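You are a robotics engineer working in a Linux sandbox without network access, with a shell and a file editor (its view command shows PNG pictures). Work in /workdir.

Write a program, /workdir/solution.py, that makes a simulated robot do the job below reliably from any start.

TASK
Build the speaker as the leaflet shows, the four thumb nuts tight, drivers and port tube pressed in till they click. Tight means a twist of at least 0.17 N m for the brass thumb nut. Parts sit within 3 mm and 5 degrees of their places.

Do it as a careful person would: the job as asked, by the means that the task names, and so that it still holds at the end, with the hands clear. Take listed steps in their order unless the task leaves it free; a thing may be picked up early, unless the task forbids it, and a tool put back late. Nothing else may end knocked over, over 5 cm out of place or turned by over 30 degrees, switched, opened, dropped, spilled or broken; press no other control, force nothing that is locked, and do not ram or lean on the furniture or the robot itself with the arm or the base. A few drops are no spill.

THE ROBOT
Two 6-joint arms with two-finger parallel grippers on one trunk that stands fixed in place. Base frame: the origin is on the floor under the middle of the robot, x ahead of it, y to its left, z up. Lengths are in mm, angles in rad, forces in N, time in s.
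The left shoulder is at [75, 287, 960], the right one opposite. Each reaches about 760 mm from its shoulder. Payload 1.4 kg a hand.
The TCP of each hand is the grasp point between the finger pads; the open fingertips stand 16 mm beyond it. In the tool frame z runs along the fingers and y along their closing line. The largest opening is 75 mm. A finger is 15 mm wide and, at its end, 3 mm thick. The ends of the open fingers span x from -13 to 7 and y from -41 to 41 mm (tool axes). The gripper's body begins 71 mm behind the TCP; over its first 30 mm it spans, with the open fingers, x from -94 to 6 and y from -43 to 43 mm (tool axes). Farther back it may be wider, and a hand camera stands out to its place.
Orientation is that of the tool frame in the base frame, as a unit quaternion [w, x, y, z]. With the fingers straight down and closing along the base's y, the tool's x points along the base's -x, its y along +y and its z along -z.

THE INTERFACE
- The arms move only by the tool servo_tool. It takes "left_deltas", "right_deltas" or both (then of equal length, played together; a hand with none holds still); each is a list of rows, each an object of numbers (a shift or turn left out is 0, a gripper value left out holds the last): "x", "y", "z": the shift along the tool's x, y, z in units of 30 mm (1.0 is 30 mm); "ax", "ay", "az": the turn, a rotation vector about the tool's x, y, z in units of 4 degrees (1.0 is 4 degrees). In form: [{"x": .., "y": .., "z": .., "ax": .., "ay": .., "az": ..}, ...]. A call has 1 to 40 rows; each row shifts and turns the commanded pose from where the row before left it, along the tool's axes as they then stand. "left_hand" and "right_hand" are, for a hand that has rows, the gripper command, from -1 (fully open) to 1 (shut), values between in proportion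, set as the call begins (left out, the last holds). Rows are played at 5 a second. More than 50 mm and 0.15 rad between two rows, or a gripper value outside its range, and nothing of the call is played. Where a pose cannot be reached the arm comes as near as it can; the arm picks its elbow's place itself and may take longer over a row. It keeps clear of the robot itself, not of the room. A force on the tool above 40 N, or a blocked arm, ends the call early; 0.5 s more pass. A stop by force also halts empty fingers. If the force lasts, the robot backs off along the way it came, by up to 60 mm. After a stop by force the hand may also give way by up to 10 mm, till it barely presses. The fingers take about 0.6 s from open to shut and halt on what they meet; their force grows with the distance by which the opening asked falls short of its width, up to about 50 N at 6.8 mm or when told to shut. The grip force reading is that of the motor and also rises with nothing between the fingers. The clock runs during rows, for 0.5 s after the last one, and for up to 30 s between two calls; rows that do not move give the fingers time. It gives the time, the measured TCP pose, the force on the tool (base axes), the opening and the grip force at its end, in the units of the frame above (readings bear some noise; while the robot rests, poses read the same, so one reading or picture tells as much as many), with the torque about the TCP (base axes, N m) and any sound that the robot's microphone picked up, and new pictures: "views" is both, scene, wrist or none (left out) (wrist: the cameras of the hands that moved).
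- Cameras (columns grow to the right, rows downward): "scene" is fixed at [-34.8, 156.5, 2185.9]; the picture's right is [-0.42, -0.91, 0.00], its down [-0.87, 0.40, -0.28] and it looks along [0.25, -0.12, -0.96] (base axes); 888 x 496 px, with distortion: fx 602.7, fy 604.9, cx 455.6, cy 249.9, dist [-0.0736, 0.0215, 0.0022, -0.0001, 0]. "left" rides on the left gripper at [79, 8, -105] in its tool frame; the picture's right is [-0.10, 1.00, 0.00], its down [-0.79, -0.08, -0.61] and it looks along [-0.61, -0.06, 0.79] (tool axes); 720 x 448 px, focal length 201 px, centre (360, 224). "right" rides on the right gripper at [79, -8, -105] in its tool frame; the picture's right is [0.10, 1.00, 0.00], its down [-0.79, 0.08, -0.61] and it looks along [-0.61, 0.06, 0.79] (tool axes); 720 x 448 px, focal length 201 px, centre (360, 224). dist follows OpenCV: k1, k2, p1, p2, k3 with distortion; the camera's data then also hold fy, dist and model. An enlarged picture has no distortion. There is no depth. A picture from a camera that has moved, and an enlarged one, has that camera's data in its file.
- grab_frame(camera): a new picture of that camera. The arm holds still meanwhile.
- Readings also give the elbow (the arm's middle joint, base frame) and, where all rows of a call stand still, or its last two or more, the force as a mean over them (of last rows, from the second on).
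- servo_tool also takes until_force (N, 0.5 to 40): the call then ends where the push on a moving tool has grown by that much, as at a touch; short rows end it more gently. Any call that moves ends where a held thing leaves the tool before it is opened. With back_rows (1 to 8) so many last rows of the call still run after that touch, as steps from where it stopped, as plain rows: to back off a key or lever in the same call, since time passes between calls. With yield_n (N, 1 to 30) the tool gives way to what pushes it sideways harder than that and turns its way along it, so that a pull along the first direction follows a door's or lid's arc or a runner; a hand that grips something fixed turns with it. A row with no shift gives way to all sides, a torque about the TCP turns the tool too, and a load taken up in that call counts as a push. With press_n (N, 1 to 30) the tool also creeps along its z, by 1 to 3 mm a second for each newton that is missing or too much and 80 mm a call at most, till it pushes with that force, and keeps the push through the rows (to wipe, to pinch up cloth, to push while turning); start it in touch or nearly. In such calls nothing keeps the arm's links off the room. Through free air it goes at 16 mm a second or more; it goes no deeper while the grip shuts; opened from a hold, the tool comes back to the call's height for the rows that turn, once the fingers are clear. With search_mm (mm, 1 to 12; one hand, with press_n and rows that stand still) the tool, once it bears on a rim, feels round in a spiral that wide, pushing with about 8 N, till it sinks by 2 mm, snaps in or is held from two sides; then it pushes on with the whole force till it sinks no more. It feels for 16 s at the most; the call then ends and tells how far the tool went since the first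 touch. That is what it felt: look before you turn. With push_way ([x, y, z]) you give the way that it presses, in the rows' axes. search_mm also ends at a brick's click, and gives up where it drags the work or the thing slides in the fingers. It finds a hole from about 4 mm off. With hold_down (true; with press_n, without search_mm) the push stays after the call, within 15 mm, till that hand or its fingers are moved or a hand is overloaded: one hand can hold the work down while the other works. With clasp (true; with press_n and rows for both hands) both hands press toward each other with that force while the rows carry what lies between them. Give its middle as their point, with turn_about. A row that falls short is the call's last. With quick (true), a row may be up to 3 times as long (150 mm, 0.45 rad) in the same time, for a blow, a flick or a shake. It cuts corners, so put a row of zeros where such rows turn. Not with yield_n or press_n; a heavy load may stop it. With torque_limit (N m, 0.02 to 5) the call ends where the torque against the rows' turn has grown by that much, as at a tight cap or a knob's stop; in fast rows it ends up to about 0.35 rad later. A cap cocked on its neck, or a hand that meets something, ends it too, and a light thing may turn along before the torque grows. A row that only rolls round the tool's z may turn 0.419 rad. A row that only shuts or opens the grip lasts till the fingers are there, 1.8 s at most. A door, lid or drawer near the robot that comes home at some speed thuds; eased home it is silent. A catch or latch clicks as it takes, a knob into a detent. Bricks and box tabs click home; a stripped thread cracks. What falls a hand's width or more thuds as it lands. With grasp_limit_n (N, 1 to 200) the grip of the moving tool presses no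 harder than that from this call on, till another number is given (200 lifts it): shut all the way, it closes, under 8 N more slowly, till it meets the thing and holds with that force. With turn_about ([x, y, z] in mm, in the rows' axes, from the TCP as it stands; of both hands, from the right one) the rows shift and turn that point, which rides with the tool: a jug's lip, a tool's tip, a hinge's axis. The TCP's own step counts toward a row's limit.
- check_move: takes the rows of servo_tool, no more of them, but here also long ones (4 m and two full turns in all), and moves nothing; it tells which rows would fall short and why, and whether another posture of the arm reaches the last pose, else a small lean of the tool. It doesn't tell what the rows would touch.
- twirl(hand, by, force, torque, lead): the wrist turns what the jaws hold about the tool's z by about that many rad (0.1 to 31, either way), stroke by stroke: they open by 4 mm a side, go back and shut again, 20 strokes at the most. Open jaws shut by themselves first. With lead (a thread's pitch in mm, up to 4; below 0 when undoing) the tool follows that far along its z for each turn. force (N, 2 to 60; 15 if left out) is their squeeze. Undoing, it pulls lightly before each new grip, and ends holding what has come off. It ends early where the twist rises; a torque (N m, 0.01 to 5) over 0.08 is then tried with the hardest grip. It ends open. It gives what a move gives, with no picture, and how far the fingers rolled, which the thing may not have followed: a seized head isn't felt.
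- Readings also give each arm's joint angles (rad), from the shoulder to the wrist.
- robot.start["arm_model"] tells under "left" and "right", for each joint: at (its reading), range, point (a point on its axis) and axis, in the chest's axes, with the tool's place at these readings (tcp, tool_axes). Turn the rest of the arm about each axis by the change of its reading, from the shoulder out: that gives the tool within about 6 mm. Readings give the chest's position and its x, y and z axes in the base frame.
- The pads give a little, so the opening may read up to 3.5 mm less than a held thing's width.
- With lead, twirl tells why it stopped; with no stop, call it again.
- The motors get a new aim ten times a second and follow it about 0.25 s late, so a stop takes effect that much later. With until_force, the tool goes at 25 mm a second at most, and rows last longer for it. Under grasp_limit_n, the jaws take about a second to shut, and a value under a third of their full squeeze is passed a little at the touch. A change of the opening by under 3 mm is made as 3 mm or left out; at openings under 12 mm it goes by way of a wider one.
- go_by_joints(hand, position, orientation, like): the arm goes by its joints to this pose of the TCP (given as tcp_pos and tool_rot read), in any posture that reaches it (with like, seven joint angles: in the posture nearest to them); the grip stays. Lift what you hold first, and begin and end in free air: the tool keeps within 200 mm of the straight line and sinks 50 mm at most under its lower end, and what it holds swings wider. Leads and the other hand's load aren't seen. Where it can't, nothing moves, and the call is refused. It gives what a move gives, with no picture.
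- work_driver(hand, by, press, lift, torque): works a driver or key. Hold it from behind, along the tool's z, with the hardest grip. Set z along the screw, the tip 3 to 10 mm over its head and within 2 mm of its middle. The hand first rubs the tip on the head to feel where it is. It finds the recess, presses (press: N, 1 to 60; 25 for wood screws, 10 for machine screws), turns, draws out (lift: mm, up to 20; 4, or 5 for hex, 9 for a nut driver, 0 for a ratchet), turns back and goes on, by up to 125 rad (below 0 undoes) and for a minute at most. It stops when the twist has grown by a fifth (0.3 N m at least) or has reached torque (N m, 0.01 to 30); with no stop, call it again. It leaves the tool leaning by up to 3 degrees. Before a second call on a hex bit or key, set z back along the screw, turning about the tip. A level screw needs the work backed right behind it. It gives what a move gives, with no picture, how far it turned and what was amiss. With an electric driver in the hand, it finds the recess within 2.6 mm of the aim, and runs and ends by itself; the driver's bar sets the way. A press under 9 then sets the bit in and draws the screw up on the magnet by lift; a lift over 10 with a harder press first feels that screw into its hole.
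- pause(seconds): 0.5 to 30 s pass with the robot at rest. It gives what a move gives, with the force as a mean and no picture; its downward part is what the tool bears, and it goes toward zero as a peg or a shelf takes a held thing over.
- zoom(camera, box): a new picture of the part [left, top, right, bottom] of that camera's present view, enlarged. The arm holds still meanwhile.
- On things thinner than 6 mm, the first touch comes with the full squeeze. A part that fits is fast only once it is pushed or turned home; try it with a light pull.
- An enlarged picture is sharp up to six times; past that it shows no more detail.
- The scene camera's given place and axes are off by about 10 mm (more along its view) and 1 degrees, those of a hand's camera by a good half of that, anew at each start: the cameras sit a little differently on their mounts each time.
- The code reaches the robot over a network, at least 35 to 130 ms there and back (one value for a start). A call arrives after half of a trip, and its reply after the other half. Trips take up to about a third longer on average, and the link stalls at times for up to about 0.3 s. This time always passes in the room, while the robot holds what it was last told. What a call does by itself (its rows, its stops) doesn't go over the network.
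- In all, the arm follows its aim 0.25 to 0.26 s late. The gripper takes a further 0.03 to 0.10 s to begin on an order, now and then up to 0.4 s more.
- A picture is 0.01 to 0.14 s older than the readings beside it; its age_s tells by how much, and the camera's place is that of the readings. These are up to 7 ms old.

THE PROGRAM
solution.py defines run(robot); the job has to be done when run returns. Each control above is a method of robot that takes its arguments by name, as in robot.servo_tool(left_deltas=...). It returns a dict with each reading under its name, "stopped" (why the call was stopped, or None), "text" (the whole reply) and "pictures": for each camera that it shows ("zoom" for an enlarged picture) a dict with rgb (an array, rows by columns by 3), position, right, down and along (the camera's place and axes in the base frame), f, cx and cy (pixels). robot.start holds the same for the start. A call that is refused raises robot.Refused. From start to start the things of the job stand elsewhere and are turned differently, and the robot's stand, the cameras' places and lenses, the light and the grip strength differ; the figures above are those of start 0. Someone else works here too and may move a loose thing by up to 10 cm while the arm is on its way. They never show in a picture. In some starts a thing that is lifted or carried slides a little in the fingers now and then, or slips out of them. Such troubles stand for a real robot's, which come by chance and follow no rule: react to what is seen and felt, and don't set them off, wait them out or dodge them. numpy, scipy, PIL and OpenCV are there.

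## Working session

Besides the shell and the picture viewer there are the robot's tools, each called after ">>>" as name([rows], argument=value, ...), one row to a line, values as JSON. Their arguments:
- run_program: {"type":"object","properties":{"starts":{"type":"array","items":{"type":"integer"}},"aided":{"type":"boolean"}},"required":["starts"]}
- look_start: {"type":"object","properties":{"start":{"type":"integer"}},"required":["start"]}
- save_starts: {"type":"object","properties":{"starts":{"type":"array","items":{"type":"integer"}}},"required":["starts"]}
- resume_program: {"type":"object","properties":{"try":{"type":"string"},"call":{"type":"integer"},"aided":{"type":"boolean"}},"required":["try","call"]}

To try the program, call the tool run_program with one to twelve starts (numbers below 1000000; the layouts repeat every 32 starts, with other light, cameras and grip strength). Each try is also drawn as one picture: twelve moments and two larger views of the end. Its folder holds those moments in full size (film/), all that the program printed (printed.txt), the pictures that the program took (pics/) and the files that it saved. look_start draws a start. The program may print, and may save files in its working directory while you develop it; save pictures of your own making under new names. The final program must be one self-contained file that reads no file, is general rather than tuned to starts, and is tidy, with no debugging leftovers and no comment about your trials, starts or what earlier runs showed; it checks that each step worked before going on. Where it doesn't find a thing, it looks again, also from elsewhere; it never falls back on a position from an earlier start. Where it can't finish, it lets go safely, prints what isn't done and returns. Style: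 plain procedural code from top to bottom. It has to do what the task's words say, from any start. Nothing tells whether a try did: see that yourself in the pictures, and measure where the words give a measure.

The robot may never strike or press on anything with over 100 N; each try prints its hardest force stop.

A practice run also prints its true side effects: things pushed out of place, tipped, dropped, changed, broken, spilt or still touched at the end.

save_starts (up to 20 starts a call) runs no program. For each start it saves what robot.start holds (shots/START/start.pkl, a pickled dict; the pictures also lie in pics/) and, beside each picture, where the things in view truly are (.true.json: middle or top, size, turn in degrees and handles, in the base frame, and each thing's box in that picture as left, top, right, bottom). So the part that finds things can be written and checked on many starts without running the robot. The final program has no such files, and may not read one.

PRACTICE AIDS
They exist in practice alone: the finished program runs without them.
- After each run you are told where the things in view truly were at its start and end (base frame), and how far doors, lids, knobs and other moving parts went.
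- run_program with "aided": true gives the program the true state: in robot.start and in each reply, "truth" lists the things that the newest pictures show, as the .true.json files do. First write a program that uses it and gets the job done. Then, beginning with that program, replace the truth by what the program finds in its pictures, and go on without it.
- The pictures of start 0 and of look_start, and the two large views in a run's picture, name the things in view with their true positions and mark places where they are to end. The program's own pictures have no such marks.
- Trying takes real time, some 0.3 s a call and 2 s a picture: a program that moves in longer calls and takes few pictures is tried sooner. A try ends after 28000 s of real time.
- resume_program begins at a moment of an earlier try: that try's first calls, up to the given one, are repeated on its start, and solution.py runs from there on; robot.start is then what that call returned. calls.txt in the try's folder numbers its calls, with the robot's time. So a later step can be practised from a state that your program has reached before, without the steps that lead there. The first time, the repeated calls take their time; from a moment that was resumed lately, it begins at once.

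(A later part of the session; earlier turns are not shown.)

```bash
cd /workdir && cat src/d_kinds.py src/e_moving.py
```

```text
# ---------------------------------------------------------------- the things of the job

def define(name, solids, edges, spills=np.zeros((0, 4, 4)), floor=None, **more):
    """A kind of thing, in its own frame.

    edges(eye, up)  the edge points to look for, by shade
    colour          the shade by which it stands out from afar, and at what height
    rests, spills   the ways in which it lies at first, and after a fall
    stages          the ways in which it can be set down
    floor           the half sizes and the height of a surface on which other things may lie
    """
    points = skin(solids, 7.0)
    centre = (points.min(0) + points.max(0)) / 2
    size = np.linalg.norm(points - centre, axis=1).max()
    return Record(name=name, solids=solids, planes=planes_of(solids), edges=edges, points=points, middle=centre, size=size,
                  spills=spills, floor=floor, **more)


def middle(thing):
    return apply(thing.pose, thing.kind.middle)


def turns(count):
    return spin('z', np.arange(count) * 360 / count)


def resting(solids, *ways, axis='y', sector=360):
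    """Poses on a plane at height 0. A way of resting is a tilt about the axis, and the number of headings to try in the sector."""
    poses = [np.zeros((0, 4, 4))]
    for tilt, headings in ways:
        tipped = apply(spin(axis, tilt), np.vstack(solids))
        centre = (tipped.min(0) + tipped.max(0)) / 2
        poses.append(product(spin('z', np.arange(headings) * sector / headings), shift(-centre[0], -centre[1], -tipped[:, 2].min()), spin(axis, tilt)))
    return np.vstack(poses)


def pinches(span, depth, lines, leans=np.arange(-21, 43, 7)):
    """Grips that close to a span along the y of each line, with the fingertips that deep past it."""
    return span, product(lines, spin('y', 180 - leans), shift(z=depth - 16))


def mirrored(solid, *signs):
    return [solid * (x, y, 1) for x, y in signs]


ENDS, SIDES, CORNERS = [(1, 1), (-1, 1)], [(1, 1), (1, -1)], [(1, 1), (-1, -1), (1, -1), (-1, 1)]
EITHER_WAY = spin('z', [0, -5, 5, 180, 175, 185])
UNIQUE, BOX, ROUND, ALL_ROUND = turns(1), product(turns(2), spin('x', [0, 180])), turns(24), np.arange(-180, 180, 7.5)
BOARD_TOP, RIM = TABLE + 8, TABLE + 85

# A parts board has its origin on its green surface.
BOARD_RIM = mirrored(block(-160, 160, 134, 140, -8, 4), *SIDES) + mirrored(block(154, 160, -140, 140, -8, 4), *ENDS)


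def board_edges(eye, up):
    inner = np.vstack([rectangle(154, 134, z, 5.0) for z in (0, 4)])
    faces_eye = np.cross(inner[:, 3:], eye - inner[:, :3])[:, 2] > 0
    return [('green', inner[faces_eye == (inner[:, 2] == 0)]), ('wood', outline(block(-160, 160, -140, 140, -8, 4), eye, 5.0))]


BOARD = define('parts board', BOARD_RIM + [block(-160, 160, -140, 140, -8, 0)], board_edges, symmetry=UNIQUE, floor=(160, 140, 0))

# The cabinet has its origin in the middle of its rim; x runs from the terminals to the port.
STUDS, STUD_TOP = [(124 * x, 40 * y) for x, y in CORNERS], 24.0
SLOT = -2.0
RIBS = [block(x - 1.4, x + 1.4, -29, 29, -70, -60) for x in (-112, -76, 32, 68)]
SLOT_POSTS = [post + (SLOT, 0, 0) for post in mirrored(block(5.25, 11.2, 36, 43, -70, -4), *CORNERS)]
RED_TERMINAL = block(-156, -140, 5, 19, -58, -44)
CABINET_SOLIDS = (mirrored(block(-140, 140, 43, 55, -85, 0), *SIDES) + mirrored(block(128, 140, -55, 55, -85, 0), *ENDS)
                  + mirrored(block(114, 128, 30, 43, -70, 0), *CORNERS) + SLOT_POSTS + RIBS + mirrored(RED_TERMINAL, *SIDES)
                  + [block(x - 3, x + 3, y - 3, y + 3, 0, STUD_TOP) for x, y in STUDS] + [block(-140, 140, -55, 55, -85, -70)])


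def cabinet_edges(eye, up):
    half = [(114, -43), (114, -30), (128, -30), (128, 30), (114, 30), (114, 43)]
    inner = loop([(x * side, y * side, 0) for side in (1, -1) for x, y in half], 4.0)
    faces_eye = np.cross(inner[:, 3:], eye - inner[:, :3])[:, 2] > 8
    light = [inner[faces_eye & (np.abs(inner[:, 0] - SLOT) > 14)] - (0, 0, 69.5, 0, 0, 0)]
    for x in (rib[:, 0].mean() for rib in RIBS):
        side = np.sign(eye[0] - x)
        if abs(eye[0] - x) > 35:
            face = loop([(x + 1.35 * side, y * side, z) for y, z in ((-28, -60.3), (28, -60.3), (28, -69.5), (-28, -69.5))])
            light.append(face[face[:, 5] == 0])
    tops = np.vstack([rectangle(2.95, 3.5, 0, 2.0) + (*post[:, :2].mean(0), -4, 0, 0, 0) for post in SLOT_POSTS])
    light.append(tops[np.abs(tops[:, 1]) < 42.5])
    return [('wood', rectangle(140, 55, 0, 4.0)), ('wood', flip(inner)), ('light', np.vstack(light)), ('red', outline(RED_TERMINAL, eye, 3.0))]


CABINET = define('cabinet', CABINET_SOLIDS, cabinet_edges, colour=('wood', 81), rests=product(EITHER_WAY, shift(z=85)), symmetry=UNIQUE, floor=(136, 51, -70),
                 grips=[pinches(19, 14, product(shift(SLOT, 0, -14), turns(2), shift(y=45.5), turns(2), shift(4)))], stages=product(turns(24), shift(z=85)))

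# The crossover has its origin on top of its plate.
CROSSOVER_SOLIDS = [drum(11.9, 0, 25.8), block(-27, 27, -26, 26, -2, 0), drum(5.25, 0, 15, -17.8, 17.1), block(12, 24, -23.2, -15.4, 0, 8)]


def crossover_edges(eye, up):
    holes = np.vstack([flip(ring(2.6, 0, 19 * side, 18 * side, 12)) for side in (1, -1)])
    return [('orange', joint_outline(CROSSOVER, eye)), ('orange', holes), ('lemon', outline(CROSSOVER_SOLIDS[2], eye)),
            ('white', outline(CROSSOVER_SOLIDS[3][1::2], eye))]


CROSSOVER = define('crossover', CROSSOVER_SOLIDS, crossover_edges, colour=('orange', 24), rests=product(turns(24), shift(z=6)), symmetry=UNIQUE,
                   grips=[pinches(24, 4, product(shift(z=17), turns(2), spin('z', np.arange(-90, 11, 10))))], stages=product(turns(12), shift(z=6)),
                   spills=product(turns(24), shift(z=12), np.vstack([spin(axis, [-20, 20]) for axis in 'xy'])))

PAD_SOLID = rounded(15, 27, 20, 4)


def pad_edges(eye, up):
    axis = np.argmax(np.abs(up))
    top = PAD_SOLID[PAD_SOLID[:, axis] * np.sign(up[axis]) > PAD_SOLID[:, axis].max() - 1.8]
    return [('grey', outline(PAD_SOLID, eye)), ('light', outline(top, eye, 3.0))]


PAD = define('damping pad', [PAD_SOLID], pad_edges, colour=('light', 36), rests=resting([PAD_SOLID], (0, 12), sector=180), symmetry=BOX,
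             spills=np.vstack([resting([PAD_SOLID], (90, 12), axis=axis, sector=180) for axis in 'xy']
                              + [resting([PAD_SOLID], (28, 24), (55, 24), axis=axis) for axis in 'xy']),
             stages=np.vstack([resting([PAD_SOLID], (0, 6), sector=180)] + [resting([PAD_SOLID], (18, 8), (90, 5), axis=axis) for axis in 'xy']),
             grips=[pinches(30, 4, product(shift(0, [-14, 0, 14], 15), spin('z', 90))), pinches(54, 4, shift(z=16)),
                    pinches(54, -2, UNIQUE, ALL_ROUND), pinches(30, -8, spin('z', 90), np.arange(37.5, 143, 7.5)),
                    pinches(40, 4, product(shift(10), spin('y', 90), spin('z', 90)))])

BRACE_SOLID = rounded(42, 4.5, 34, 1.2)


def brace_edges(eye, up):
    side = np.sign(eye[1])
    window = ring(20, 4.5) @ np.kron(np.eye(2), spin('x', -90 * side)[:3, :3]).T
    ends = [edges[np.abs(edges[:, 4]) > 0.9] for edges in (outline(BRACE_SOLID, eye, 0.5), rectangle(41.65, 3.5, 33.65, 0.5))]
    return [('timber', np.vstack([outline(BRACE_SOLID, eye, 3.0), *ends, flip(window) if abs(eye[1]) > 25 else window[:0]]))]


def window_pinches(span, turn, out, leans):
    """Grips for a brace that lies flat, with one finger in its window."""
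    line = spin('y', turn) @ shift(out) @ spin('x', -90) @ spin('z', 90)
    return span, np.vstack([pinches(span, 3.5 - lean / 10, product(line, turns(2), shift(3 - lean / 5.5)), np.array([lean]))[1] for lean in leans])


BRACE_HOLDER = shift(-30, 85) @ spin('z', 90)
BRACE = define('window brace', [BRACE_SOLID], brace_edges, colour=('wood', 64), rests=resting([BRACE_SOLID], (0, 12), sector=180), symmetry=BOX,
               spills=product(turns(24)[:12], shift(z=[5, 22]), np.vstack([UNIQUE, *(spin(axis, [-38, -18, 18, 38]) for axis in 'xy')]), spin('x', 90)),
               stages=resting([BRACE_SOLID], (0, 9), (90, 6), axis='x', sector=180),
               grips=[pinches(9, 7, shift(3, 0, 26)), window_pinches(24, 0, 30, (0, 20, 40, 45, 50)), window_pinches(16, 90, 26, (0, 20))])

# The baffle has its origin on its white top face.
WOOFER_HOLES, TWEETER_HOLE, PORT_HOLE = (-82.0, 32.0), -25.0, 92.4
BAFFLE_SOLID = rounded(140, 55, 6, 2.5) - (0, 0, 6)
BAFFLE_HOLES = np.vstack([ring(24.4, 0, x) for x in WOOFER_HOLES] + [ring(16.5, 0, TWEETER_HOLE, 0, 36), ring(15.4, 0, PORT_HOLE, 0, 36)]
                         + [ring(3.3, 0, x, y, 12) for x, y in STUDS])


def baffle_edges(eye, up):
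    return [('white', rectangle(139.2, 54.2, -0.3, 4.0)), ('white', flip(BAFFLE_HOLES))]


BAFFLE = define('baffle', [BAFFLE_SOLID], baffle_edges, colour=('white', 22), rests=product(EITHER_WAY, shift(z=26)), symmetry=UNIQUE, floor=(140, 55, 0),
                grips=[pinches(17, 4, product(shift(-0.5, 0, -6.5), spin('z', [90, -90])))], stages=product(turns(24), shift(z=12)),
                spills=product(EITHER_WAY, shift(z=[12, 50, 95]), spin('y', [-15, 0, 15])))

# The round parts have their origin in the middle of their top face.
NUT_SOLIDS = [lathe((11.2, 0), (11.95, -0.75), (11.95, -9.2), (11.2, -10)), drum(7, -15, -10)]
WOOFER_SOLIDS = [lathe((28, 0), (29, -1), (29, -9)), lathe((23.5, -9), (23.5, -14), (16, -30)), lathe((17, -30), (17, -40), (16, -41))]
TWEETER_SOLIDS = [lathe((20.3, 0), (21, -0.7), (21, -8.8)), drum(15.5, -27, -9)]
TUBE_SOLIDS = [lathe((17.9, 0), (18.9, -1), (18.9, -9.1)), lathe((14.25, -9), (14.25, -52.7), (12.9, -54))]


def nut_edges(eye, up):
    return [('brass', joint_outline(NUT, eye, 1.5)), ('light', np.vstack([flip(ring(3.3, 0, count=16)), ring(3.3, -15, count=16)]))]


def woofer_edges(eye, up):
    cone = ring(19.2, -2.5)
    cone[:, :3] += (eye - cone[:, :3]) * 2.5 / max(eye[2] + 2.5, 20)
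    inner = ('yellow', cone) if eye[2] > 20 else ('dark', flip(ring(23.5, -9.6)))
    return [('dark', outline(WOOFER_SOLIDS[0], eye)), ('dark', outline(WOOFER_SOLIDS[2], eye)), inner]


def tweeter_edges(eye, up):
    magnet = outline(TWEETER_SOLIDS[1], eye, 1.5)
    return [('dark', outline(TWEETER_SOLIDS[0], eye, 1.5)), ('metal', magnet if up[2] < 0.7 else magnet[:0])]


def tube_edges(eye, up):
    return [('red', joint_outline(TUBE, eye, 1.5))]


def round_kind(name, solids, edges, colour, depth, foot, rests, lying):
    """A round part is held by its widest ring, that far below its top face; upside down, by its foot (a width and a depth)."""
    leans = np.arange(-135, 136, 7.5)
    grips = [pinches(2 * solids[0][:, 0].max(), 4, shift(z=-depth), leans), pinches(foot[0], 4, shift(z=-foot[1]), 180 + leans[11:-11])]
    return define(name, solids, edges, colour=colour, symmetry=ROUND, grips=grips, rests=resting(solids, (0, 1), *rests),
                  spills=resting(solids, (180, 1), (155, 8), (lying, 16), (lying - 22, 12), (20, 8)), stages=resting(solids, (0, 1), (lying, 12), (105, 8), (180, 1)))


NUT = round_kind('thumb nut', NUT_SOLIDS, nut_edges, ('yellow', 11), 5, (23.9, 8.5), [(32, 8), (90, 12), (180, 1)], 90)
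NUT.stages = np.vstack([NUT.stages, resting(NUT_SOLIDS, (20, 8))])
NUT.grips.append(pinches(23.9, 2, shift(z=-3), np.array([44, 50])))
WOOFER = round_kind('woofer', WOOFER_SOLIDS, woofer_edges, ('yellow', 37), 3, (34, 36), [], 69)
TWEETER = round_kind('tweeter', TWEETER_SOLIDS, tweeter_edges, ('dark', 23), 3, (31, 21), [], 72)
TUBE = round_kind('port tube', TUBE_SOLIDS, tube_edges, ('red', 22), 4, (28.5, 46), [(85, 24), (180, 1)], 85)
for short, length in ((NUT, 15), (TUBE, 54)):
    short.grips.append(pinches(length, 4, shift(z=-length / 2) @ spin('x', [90, -90]), np.array([-5, 0, 5])))

# What stands round the job: the robot's chest with the arms' feet, and the leaflet, whose origin is in the middle of its foot.
CHEST = define('chest', [block(60, 165, -430, 430, TABLE, 900), *mirrored(block(60, 132, 240, 360, TABLE, 1020), *SIDES)], None)
SHEET = apply(spin('y', 27), block(0, 2, -210, 210, 0, 297))
LEAFLET = define('leaflet', [block(x, 150, -212, 212, 0, 2 * x + 20) for x in range(0, 130, 10)], lambda eye, up: [('white', outline(SHEET, eye, 6.0))])
LEAFLET.planes = planes_of([SHEET])


def leaflet_step(kind, places, engages, within, lead=6.0, wiggle=0.0, rests=0.0, gape=10.0, force=200, slack=4.0):
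    """A step of the leaflet. The places are in the cabinet's frame. On its way down the part engages between two heights over its
    place, lined up within so many mm, led that far beyond and wiggled by so many degrees. It is let go at the height where it
    rests, the jaws parting by the gape, and must then be seen within the slack."""
    return Record(kind=kind, places=places, engages=engages, within=within, lead=lead, wiggle=wiggle, rests=rests, gape=gape, force=force, slack=slack)


STEPS = {step.kind: step for step in [
    leaflet_step(CROSSOVER, [shift(-45, 0, -67.5)], (13, 13), 0.8, gape=8),
    leaflet_step(PAD, [shift(x, 0, -49.4) for x in (-94, 50)], (9.5, 9.5), 1.0, rests=3.5, gape=4, force=8, slack=2.0),
    leaflet_step(BRACE, [shift(SLOT, 0, -36) @ spin('z', 90)], (70, 66), 0.7, wiggle=2.9),
    leaflet_step(BAFFLE, [shift(z=12)], (24, 24), 1.0, gape=8, wiggle=1.0),
    leaflet_step(NUT, [shift(x, y, 32.5) for x, y in STUDS], (6.5, 6.5), 0.9, slack=8),
    leaflet_step(WOOFER, [shift(x, 0, 21) for x in WOOFER_HOLES], (32, 8), 1.3, lead=13, rests=3, gape=8, slack=9),
    leaflet_step(TWEETER, [shift(TWEETER_HOLE, 0, 21)], (18, 16), 1.0, rests=3, gape=8, slack=8),
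    leaflet_step(TUBE, [shift(PORT_HOLE, 0, 21)], (45, 42), 1.2, rests=3, gape=8, slack=9)]}


# ---------------------------------------------------------------- moving

MAP_CORNER, MAP_SIZE = np.array([60, -760]), np.array([860, 1520])
SWING = np.array([0.45, 0.0, 0.0, 0.0, -0.5, 0.6])
PARKED = {'left': np.array([-45.0, -25, 110, 72, 0, 0]), 'right': np.array([55.0, -25, 110, 72, 0, 0])}


def call(name, **arguments):
    try:
        reply = getattr(cell.robot, name)(**arguments)
    except cell.robot.Refused as refusal:
        raise Trouble(f'{name} was refused: {refusal}') from None
    if reply.get('time_s') is not None:
        cell.readings.update(reply)
    cell.sounds += str(reply.get('heard') or '')
    return reply


def read_tool(hand):
    axes = Rotation.from_quat(np.roll(cell.readings[hand + '_tool_rot'], -1)).as_matrix()
    return frame(cell.readings[hand + '_tcp_pos'], axes)


def tool(hand):
    return true_tool(hand, cell.flaws[hand], read_tool(hand))


def width(hand):
    return cell.readings[hand + '_width']


def stance(x, y, z, yaw, tilt):
    """The tool pointing down, its fingertips tilted away from its camera's side."""
    return shift(x, y, z) @ spin('z', yaw) @ spin('y', 180 - tilt)


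def height_map(things, margin):
    """The height of whatever lies within the margin of each square millimetre."""
    solids = [apply(thing.pose, solid) for thing in things for solid in thing.kind.solids]
    heights = np.full(MAP_SIZE, TABLE, 'float32')
    for solid in sorted(solids, key=lambda corners: corners[:, 2].max()):
        outline = cv2.convexHull(np.round(solid[:, :2] - MAP_CORNER)[:, ::-1].astype('int32'))
        cv2.fillConvexPoly(heights, outline, float(solid[:, 2].max()))
    return cv2.dilate(heights, cv2.getStructuringElement(cv2.MORPH_ELLIPSE, (2 * margin + 1,) * 2))


def headroom(heights, poses, points):
    """How far points that ride on these poses could be lowered before they touch."""
    room = []
    for some in np.array_split(np.float32(poses), 1 + len(poses) // 300):
        placed = np.float32(points) @ some[:, :3, :3].transpose(0, 2, 1) + some[:, None, :3, 3]
        x, y = (np.clip(placed[..., k] - (MAP_CORNER[k] - 0.5), 0, MAP_SIZE[k] - 1).astype('int32') for k in (0, 1))
        room.append((placed[..., 2] - heights[x, y]).min(1))
    return np.concatenate(room)


def arm_room(hand, heights, tools, points):
    """The headroom of points that ride on the tool, and of the motor that stands out from the wrist's bend."""
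    bends = FEET[hand] @ links(solve_joints(inv(FEET[hand]) @ tools))[2]
    return np.minimum(headroom(heights, tools, points), headroom(heights, bends, MOTOR_POINTS))


def standing(*left_out):
    return [thing for thing in cell.things if thing is not cell.held and thing not in left_out]


def aims_for(hand, way, extra=0.0):
    """The commands that bring the tool to these poses, given how far the soft joints lagged last."""
    joints = joints_for(hand, np.asarray(way), JOINT_LOW[2] - 8) + cell.lags[hand] + extra
    return FEET[hand] @ links(np.clip(joints, JOINT_LOW - (0, 0, 16, 0, 0, 0), JOINT_HIGH))[-1]


def servo(hand, aims, pace=30.0, opening=None, rest=1, **options):
    """Play the way through these commanded poses, at most that many mm a row. Tells whether the torque limit ended it."""
    rows, last = [], cell.aims[hand]
    for aim in aims:
        distance, angle = gap(last, aim)
        count = int(max(distance / pace, angle / min(pace / 2, 24 if 'quick' in options else 8))) + 1
        step = twist_between(last, aim) / count
        for k in range(count):
            back = nudge(last, step * k)[:3, :3].T
            values = np.r_[back @ step[:3] / 30, np.degrees(back @ step[3:]) / 4]
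            rows.append(dict(zip(('x', 'y', 'z', 'ax', 'ay', 'az'), values.tolist())))
        last = aim
    rows += [{'x': 0.0}] * rest
    if opening is not None:
        options[hand + '_hand'] = float(np.clip(1 - opening / 37.5, -1, 1))
    for first in range(0, len(rows), 40):
        reply = call('servo_tool', **{hand + '_deltas': rows[first:first + 40]}, **options)
        if reply['stopped'] or len(aims) and 'out of reach' in reply['text']:
            if "robot's body" in reply['text']:
                away_from_chest = dict(zip('xyz', read_tool(hand)[0, :3].tolist()))
                call('servo_tool', **{hand + '_deltas': [away_from_chest]})
            cell.aims[hand] = read_tool(hand)
            if reply['stopped'] and 'torque_limit' in options:
                return True
            raise Trouble(reply['stopped'] or 'the arm falls short')
    cell.aims[hand] = last
    return False


def renew_aim(hand):
    """A stop leaves the commanded pose unknown by some mm; in free air, set it outright."""
    aim = cell.aims[hand]
    call('go_by_joints', hand=hand, position=aim[:3, 3].tolist(), like=list(cell.readings[hand + '_joint angles']),
         orientation=np.roll(Rotation.from_matrix(aim[:3, :3]).as_quat(), 1).tolist())


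def grip(hand, opening, force=200):
    servo(hand, [], opening=opening, rest=2 if force > 50 else 5, grasp_limit_n=force)


def note_lag(hand, trust=1.0):
    aim, read = (solve_joints(inv(FEET[hand]) @ pose) for pose in (cell.aims[hand], read_tool(hand)))
    cell.lags[hand] += trust * (aim - read - cell.lags[hand])


def push(hand, *way, pace=5.0, **options):
    return servo(hand, aims_for(hand, way), pace, **options)


def come_down(hand, goal, drop, pace, way=(), **options):
    """Come to a pose from above and from one side, so that each joint's play is taken up the same way every time."""
    down = shift(z=[drop, drop - 1, 7, 4.5, 2.5, 1, 0]) @ goal
    aims = aims_for(hand, [*way, down[0], *down])
    aims[-8] = aims_for(hand, down[0], SWING)
    servo(hand, aims, pace, **options)


def settle(hand, goal, way=(), pace=15.0, trust=0.6, **options):
    """Come to a pose in free air, and learn the joints' lag there."""
    come_down(hand, goal, 11, pace, way, **options)
    note_lag(hand, trust)


def park(hand):
    travel(hand, tool_for(hand, PARKED[hand]), 40)


def travel(hand, goal, opening=None):
    """Go to a pose by way of the joints, over everything that stands in between."""
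    if leeway(hand, goal) < -12:
        raise Trouble('a place is out of reach')
    if cell.active != hand:
        park(cell.active)
    cell.active = hand
    start, end = joints_for(hand, tool(hand)), joints_for(hand, goal)
    way = tool_for(hand, np.linspace(start, end, int(np.abs((end - start) / (1, 1, 1, 1.5, 1.5, 1.7)).max() / 4.2) + 2))
    points = hand_points(max(width(hand), opening or 0))
    if cell.held:
        points = np.vstack([points, apply(cell.in_hand, cell.held.kind.points)])
    needed = way[:, 2, 3] + np.maximum(18 - arm_room(hand, height_map(standing(), 14), way, points), 0)
    apart = np.abs(np.subtract.outer(*[np.arange(len(way))] * 2))
    way[:, 2, 3] = (needed - 25 * np.maximum(apart - 1, 0)).max(1)
    way = way if way[-1, 2, 3] > goal[2, 3] + 11 else way[:-1]
    settle(hand, goal, way, 32.0 if cell.held else 45.0, 1.0, opening=opening)
```

```bash
cd /workdir && cat src/f_seeing.py src/i_handling.py
```

```text
# ---------------------------------------------------------------- pictures and edge fitting
# A shade mixes the logarithms of red, green and blue, in one or more ways. Going along an edge, it is higher on the left.

SHADES = {'light': [(0.33, 0.34, 0.33)], 'dark': [(-0.33, -0.34, -0.33)], 'white': [(0, 0.3, 0.7)], 'wood': [(1.5, 0, -1.0)],
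          'green': [(-1.0, 1.5, -0.5)], 'orange': [(1.2, -0.7, -0.5)], 'red': [(1.2, -2.1, 0.9)], 'lemon': [(-0.3, 1.0, -0.7)],
          'yellow': [(0.3, 0.4, -0.7)], 'brass': [(0.3, 0.4, -0.7), (0.1, 0.1, 0.1)], 'metal': [(0.25, 0.25, 0.25), (-0.25, -0.25, -0.25)],
          'grey': [(0.1, -1.0, 1.0), (0.2, 0.2, 0.2), (-0.2, -0.2, -0.2)], 'timber': [(1.2, 0, -1.2), (0.25, 0.25, 0.25), (-0.25, -0.25, -0.25)]}
PICTURE = np.array([720, 448])


def to_pixels(view, points):
    local = apply(inv(view.pose), points)
    return local[..., :2] / np.maximum(local[..., 2:], 1.0) * view.f + view.centre


def camera_of(picture):
    return frame(picture['position'], np.c_[picture['right'], picture['down'], picture['along']])


def take_view(camera, box):
    picture = call('zoom', camera=camera, box=[float(side) for side in box])['pictures']['zoom']
    colours = np.float32(picture['rgb']) + 12
    return Record(pose=camera_of(picture), f=picture['f'], centre=np.array([picture['cx'], picture['cy']]), log=np.log(colours),
                  smooth=cv2.GaussianBlur(colours, (0, 0), 0.9), free=np.ones(colours.shape[:2], 'uint8'))


def locate_view(view):
    """Give a hand's view its true pose, and mask what the hand hides."""
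    flaws = cell.flaws[view.hand]
    view.pose = true_mount(view.hand, flaws)
    hidden = np.zeros(PICTURE[::-1], 'uint8')
    for solid in fingers(view.opening) + [block(-96, 10, -52, 52, -85, -59)]:
        cv2.fillConvexPoly(hidden, cv2.convexHull(to_pixels(view, solid).astype('int32')), 1)
    view.free = 1 - cv2.dilate(hidden, np.ones((2 * int(2.5 + view.f / 250) + 1,) * 2))
    view.pose = true_camera(view.hand, flaws, view.told)


@lru_cache(20)
def shade(view, name, blur=1):
    return np.atleast_3d(cv2.GaussianBlur(view.log @ np.float32(SHADES[name]).T, (0, 0), blur))


def lookup(image, pixels):
    x, y = (np.clip(pixels[..., k], 0, image.shape[1 - k] - 1).astype('int32') for k in (0, 1))
    return image[y, x]


def in_sight(view, pixels):
    return ((pixels > 3) & (pixels + 3 < view.free.shape[::-1])).all(-1) & (lookup(view.free, pixels) > 0)


def unhidden(points, eye, things):
    """Which of the points can be seen from the eye past these things."""
    seen = np.ones(len(points), bool)
    for thing in things:
        enter, leave = crossings(apply(inv(thing.pose), points), apply(inv(thing.pose), eye), thing.kind.planes, 0.5)
        seen &= (np.maximum(enter, 0) > np.minimum(leave, 1)).all(1)
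    return seen


def visible_edges(view, kind, pose, screens):
    """A thing's edge points that this view should show, by shade, in the thing's frame."""
    eye = view.pose[:3, 3]
    groups = kind.edges(apply(inv(pose), eye), pose[2, :3])
    points = apply(pose, np.vstack([edges[:, :3] for _, edges in groups]))
    seen = in_sight(view, to_pixels(view, points))
    ray = apply(pose, kind.middle) - eye
    near = [thing for thing in screens
            if np.linalg.norm(np.cross(unit(ray), middle(thing) - eye)) < kind.size + thing.kind.size]
    seen[seen] = unhidden(points[seen], eye, near + [SimpleNamespace(kind=kind, pose=pose)])
    ends = np.cumsum([len(edges) for _, edges in groups])
    return [(name, edges[keep]) for (name, edges), keep in zip(groups, np.split(seen, ends)) if keep.any()]


def edge_pixels(view, pose, edges):
    points = apply(pose, edges[:, :3])
    pixels = to_pixels(view, points)
    along = unit(to_pixels(view, points + 0.2 * edges[:, 3:] @ pose[:3, :3].T) - pixels)
    return points, pixels, np.c_[-along[:, 1], along[:, 0]]


def match_edges(view, pose, groups, reach):
    """Rows of: the edge point, the pixel at which its edge was found, the edge's normal, and its strength."""
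    steps = np.arange(-reach - 1.5, reach + 1.6, 0.5)
    found = [np.zeros((0, 8))]
    for name, edges in groups:
        _, pixels, normals = edge_pixels(view, pose, edges)
        across = pixels[:, None] + steps[:, None] * normals[:, None]
        colours = cv2.remap(view.smooth, np.float32(across - 0.5), None, cv2.INTER_LINEAR, borderMode=cv2.BORDER_REPLICATE)
        profile = colours / colours.mean(1, keepdims=True) @ np.transpose(SHADES[name])
        drop = (profile[:, :-4] - profile[:, 4:]).max(-1) * in_sight(view, across[:, 2:-2])
        appeal = np.minimum(drop, 0.15 + 0.2 * drop) * np.exp(-0.5 * (steps[2:-2] / reach) ** 2)
        best = np.argmax(appeal[:, 1:-1], 1) + 1
        before, peak, after = (drop[np.arange(len(best)), best + k] for k in (-1, 0, 1))
        offset = steps[best + 2] + 0.5 * np.clip(0.5 * (before - after) / np.minimum(before - 2 * peak + after, -1e-9), -1, 1)
        found.append(np.c_[edges[:, :3], pixels + offset[:, None] * normals, normals, np.clip(peak / 0.08, 0, 1)])
    return np.vstack(found)


def fit(views, kind, start, prior, spread, screens=(), reaches=(8, 5, 3, 2), axes=np.eye(3)):
    """Bring a thing's edges onto those in the pictures. The spread (mm, degrees, along the axes) holds the pose near the prior."""
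    pose, root = start, np.kron(np.eye(2), axes) / np.r_[spread[:3], np.radians(spread[3:])]
    firm = root @ root.T
    grains = [max(1.0, 0.3 * view.f / np.linalg.norm(start[:3, 3] - view.pose[:3, 3])) for view in views]
    for turn, reach in enumerate(reaches):
        if turn in (0, len(reaches) - 2):
            groups = [visible_edges(view, kind, pose, screens) for view in views]
        matches = [match_edges(view, pose, group, reach * grain) for view, group, grain in zip(views, groups, grains)]
        strength = np.concatenate([found[:, 7] for found in matches])
        for _ in range(4):
            misses, slopes = [], []
            for view, found, grain in zip(views, matches, grains):
                points, normals = apply(pose, found[:, :3]), found[:, 5:7]
                local = apply(inv(view.pose), points)
                pull = np.c_[normals, -(normals * local[:, :2]).sum(1) / local[:, 2]] * view.f / local[:, 2:] @ view.pose[:3, :3].T
                misses.append(((found[:, 3:5] - to_pixels(view, points)) * normals).sum(1) / grain)
                slopes.append(np.c_[pull, np.cross(points - pose[:3, 3], pull)] / grain)
            miss, slope = np.concatenate(misses), np.vstack(slopes)
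            weight = strength / (1 + (miss / (0.3 * reach)) ** 2) ** 2 / 2
            info = slope.T * weight @ slope
            pose = nudge(pose, np.linalg.solve(info + firm, slope.T * weight @ miss + firm @ twist_between(pose, prior)))
    good = strength * np.exp(-(miss / 1.2) ** 4)
    return SimpleNamespace(pose=pose, info=info, shown=len(good), count=good.sum(), share=good.sum() / (len(good) + 12))


def search(views, kind, guesses, span, screens=(), keep=3):
    """Shift each guess over the table's plane; return the poses whose edges agree best with the pictures."""
    grid = np.mgrid[-1:1:21j, -1:1:21j, 0:1].reshape(3, -1).T * span
    ranked = []
    for pose in guesses:
        score, count = np.zeros(len(grid)), 8
        for view in views:
            blur = int(np.clip(round(span / 14 * view.f / np.linalg.norm(pose[:3, 3] - view.pose[:3, 3])), 1, 9))
            for name, edges in visible_edges(view, kind, pose, screens):
                points, _, normals = edge_pixels(view, pose, edges[::2 + len(edges) // 40])
                pixels = to_pixels(view, points + grid[:, None])
                inner, outer = pixels - blur * normals, pixels + blur * normals
                drop = (lookup(shade(view, name, blur), inner) - lookup(shade(view, name, blur), outer)).max(-1)
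                score += (np.clip(drop, -0.2, 0.2) * in_sight(view, inner) * in_sight(view, outer)).sum(1)
                count += len(points)
        ranked.append((score.max() / count, shift(*grid[score.argmax()]) @ pose))
    return [pose for _, pose in sorted(ranked, key=lambda entry: -entry[0])[:keep]]


# ---------------------------------------------------------------- looking closely, taking and setting down

def look(hand, thing, margin=8.0):
    """An enlarged picture of a thing and what lies round it."""
    lens = cell.lenses[hand]
    mount = true_mount(hand, cell.flaws[hand])
    if cell.held:
        cell.held.pose = tool(hand) @ cell.in_hand
    points = apply(thing.pose, np.vstack(thing.kind.solids))
    wide = SimpleNamespace(pose=tool(hand) @ mount, f=lens['f'], centre=np.array([lens['cx'], lens['cy']]))
    pixels = np.clip(to_pixels(wide, np.vstack([points + offset for offset in block(*[-margin, margin] * 2, 0, 0)])), 0, PICTURE)
    size = PICTURE * np.clip((np.ptp(pixels, axis=0) / PICTURE).max(), 1 / 6, 1)
    corner = np.clip((pixels.min(0) + pixels.max(0) - size) / 2, 0, PICTURE - size)
    view = snap(hand, (*corner, *(corner + size)))
    view.tool = view.pose @ inv(mount)
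    if cell.held:
        cell.held.pose = view.tool @ cell.in_hand
    return view


def check_speaker(hand, span=3):
    """Look at the speaker and correct the poses of all its parts."""
    mark = landmark()
    found = refit([look(hand, mark)], mark, span, [span, span, 1.5, 0.4, 0.4, span / 2])
    if found.share < 0.5:
        cell.speaker_known = find_speaker([snap(hand)])
        raise Trouble('the speaker is not where it was')
    put_speaker(found.pose)


def viewpoints(thing):
    """The tool's poses for a close look at a part, the camera's places, and how good the view is from each."""
    at, points, others = middle(thing), apply(thing.pose, thing.kind.points[::9]), screens(thing)
    tools = product(shift(*at), shift(z=[0, 90]), turns(24), spin('y', 180 - np.array([-10, 5, 20, 35, 48])), shift(z=-60 - thing.kind.size))
    eyes = apply(tools, cell.mounts['left'][:3, 3] * (1, 0, 1))
    worth = 0.001 + np.array([unhidden(points, eye, others).mean() ** 2 for eye in eyes])
    return tools, eyes, worth / np.linalg.norm(eyes - at, axis=1) ** 3


def inspect(thing):
    """Look at a part from close by and from three sides, to see how it lies. Tells whether it is there."""
    kind, at, others, views = thing.kind, middle(thing), screens(thing), []
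    tools, eyes, worth = viewpoints(thing)
    for _ in range(3):
        hand, choice = best_of(tools, 60, worth)
        if hand is None:
            return False
        travel(hand, tools[choice], 60)
        views.append(look(hand, thing, 30))
        worth *= 1.01 - np.exp(-((eyes - eyes[choice]) ** 2).sum(1) / 130 ** 2)
    seats = cell.cabinet.pose @ shift(z=STEPS[kind].rests) @ STEPS[kind].places
    guesses = [thing.pose, *(seat for seat in seats if np.linalg.norm(seat[:2, 3] - at[:2]) < 30)]
    guesses += [recognise([view], kind, shift(*at) @ spin('z', heading(thing.pose)), max(22, kind.size / 2), others).pose for view in views]
    trials = []
    for thing.pose in guesses:
        trials.append([refit([view], thing, 8, [4, 4, 3, 2, 2, 2]) for view in views])
    fits = max(trials, key=lambda fits: sum(map(evidence, fits)))
    best = max(fits, key=evidence).pose
    new = all(np.linalg.norm(middle(other) - apply(best, kind.middle)) > 0.7 * kind.size for other in parts(kind) if other is not thing)
    thing.inspected = new and np.median([found.share for found in fits]) > (0.62 if kind is BAFFLE else 0.45)
    thing.pose = best if thing.inspected else guesses[0]
    return thing.inspected


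def follow_leads(kind, poses):
    """Inspect these poses until a part of this kind is found at one. Tells whether it was."""
    for pose in poses:
        thing = new_thing(kind, pose)
        try:
            if inspect(thing):
                return True
        finally:
            if not thing.inspected:
                cell.things.remove(thing)
    return False


def find_again(kind):
    """Look for a missing part where the overview has changed and where it was last seen, then from more and more places."""
    last, views, tried = last_seen(kind), [], []
    near = last[:3, 3]
    if follow_leads(kind, changed_places(kind)[:2] + [level(last, support(near, screens())) @ kind.rests[0]] * fallen(kind)):
        return
    for hand, aside in rounds(near):
        views += look_round(hand, aside)
        leads = [pose for pose in find(views, kind, near, 500) if all(gap(pose, old)[0] > 15 for old in tried)][:3]
        if follow_leads(kind, leads):
            return
        tried += leads


def find_missing():
    """Look for the parts that are missing, then note how the table looks."""
    for kind in missing():
        find_again(kind)
    cell.overview = overview()


def check(hand, thing):
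    """Look closely at a loose part and correct its pose. Tells whether enough of it was in sight."""
    view = look(hand, thing, 14)
    found = refit([view], thing, 12, [8, 8, 3, 6, 6, 8])
    if not thing.inspected:
        other = recognise([view], thing.kind, shift(*middle(thing)), 12, screens(thing))
        found = other if other.share > found.share + 0.06 else found
    there = found.count > 0.5 * found.shown + 3
    if found.shown < (25 if there else 50):
        return False
    if not there:
        forget(thing)
        raise Trouble(f'the {thing.kind.name} is not where it was')
    upright = level(found.pose, support(found.pose[:3, 3]) + thing.kind.rests[0][2, 3])
    if np.all(np.less(gap(found.pose, upright), (6, 16))):
        other = fit([view], thing.kind, found.pose, upright, [8, 8, 1, 0.4, 0.4, 6], screens(thing))
        found = other if other.share > 0.75 * found.share else found
    thing.pose = found.pose
    return True


def holding(hand):
    return -5 < width(hand) - cell.span < 7 and cell.readings[hand + '_grasp_force'] > 2


def check_hold(hand):
    """Look at the held part and correct its pose in the hand. Tells whether it was seen there."""
    if not holding(hand):
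        raise Trouble(f'the {cell.held.kind.name} is not in the hand')
    view = look(hand, cell.held, 12)
    found = refit([view], cell.held, 3, [2, 0.5, 2, 1.5, 3, 1.5], view.tool[:3, :3])
    if found.share < 0.55:
        slid = refit([view], cell.held, 9, [8, 0.8, 8, 2, 15, 2], view.tool[:3, :3])
        found = slid if slid.share > found.share + 0.04 else found
    if found.share > 0.43:
        cell.held.pose, cell.in_hand = found.pose, inv(view.tool) @ found.pose
    return found.share > 0.43


def fits_between(hand, goal, opening, least, *left_out):
    """Whether the hand can still be at a pose that has changed since it was planned."""
    return leeway(hand, goal) > -2 and arm_room(hand, height_map(standing(*left_out), 1), goal[None], hand_points(opening))[0] > least


def take(thing, plan, force=200):
    """Pick a thing up. Tells whether it did, which it does not where things have moved since the plan was made."""
    hand = plan.hand
    grasp = plan.relabel @ plan.grasp
    planned = thing.pose @ grasp
    travel(hand, shift(z=HOVER) @ planned, opening=plan.opening)
    known = len(missing())
    take_stock([snap(hand)])
    if thing not in cell.things or len(missing()) > known:
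        return False
    if thing is cell.cabinet:
        check_speaker(hand, 12)
    elif not check(hand, thing) and not thing.inspected:
        if not inspect(thing):
            forget(thing)
        return False
    goal = thing.pose @ grasp
    if np.any(np.greater(gap(goal, planned), (15, 15))):
        return False
    cell.bad_grasps.append(goal)
    if not fits_between(hand, goal, plan.opening, plan.least - 6, thing):
        return False
    come_down(hand, goal, HOVER - 8, pace=9)
    if gap(tool(hand), goal)[0] > 6:
        raise Trouble(f'something is in the way at the {thing.kind.name}')
    grip(hand, 0, force)
    thing.pose = thing.pose @ plan.relabel
    cell.held, cell.span, cell.taken_from, cell.in_hand = thing, plan.span, thing.pose, inv(tool(hand)) @ thing.pose
    cell.in_hand[1, 3] = inv(plan.grasp)[1, 3]
    if not holding(hand):
        raise Trouble(f'the {thing.kind.name} was missed')
    push(hand, shift(z=HOVER) @ goal, pace=12)
    note_lag(hand)
    if not holding(hand):
        raise Trouble(f'the {thing.kind.name} has slipped out of the hand')
    return True


def let_go(hand, gape, rise, back=0.0):
    """Take the strain off the arm, part the jaws, draw them back and go up."""
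    here = tool(hand)
    cell.lags[hand] *= 0
    push(hand, here)
    thing, cell.held = cell.held, None
    thing.pose, thing.inspected = here @ cell.in_hand, False
    grip(hand, min(cell.span + gape, 75))
    push(hand, *(shift(z=[0, 8, rise]) @ here @ shift(z=-back)), pace=12)


def set_down(hand, pose):
    """Put the held thing on the table or a board."""
    thing = cell.held
    travel(hand, shift(z=25) @ pose @ inv(cell.in_hand))
    if thing is not cell.cabinet:
        check_hold(hand)
    push(hand, shift(z=6) @ pose @ inv(cell.in_hand))
    cell.lags[hand] *= 0
    push(hand, shift(z=-3) @ pose @ inv(cell.in_hand), pace=3)
    let_go(hand, 10, HOVER - 10, 15)
    if thing is cell.cabinet:
        put_speaker(pose)
        check_speaker(hand, 15)
    else:
        found = recognise([look(hand, thing, 25)], thing.kind, level(shift(*middle(thing)) @ spin('z', heading(pose)), TABLE), 14, screens(thing))
        thing.pose = found.pose if found.share > 0.5 else thing.pose


def get_clear():
    """After trouble: put down what is still held, free the fingers and go up."""
    hand = cell.active
    if cell.held and holding(hand):
        push(hand, shift(z=HOVER + 25) @ tool(hand), pace=10)
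        renew_aim(hand)
        return set_down(hand, plan_stop(hand))
    if cell.held and cell.held.kind is CABINET:
        put_speaker(level(tool(hand) @ cell.in_hand, RIM))
        cell.speaker_known = False
    elif cell.held:
        cell.held.pose = tool(hand) @ cell.in_hand
        forget(cell.held)
    cell.held = None
    cell.lags[hand] *= 0
    if cell.readings[hand + '_grasp_force'] > 2:
        grip(hand, min(width(hand) + 10, 75))
    push(hand, shift(z=max(900 - tool(hand)[2, 3], 10)) @ tool(hand), pace=12)
    renew_aim(hand)
```

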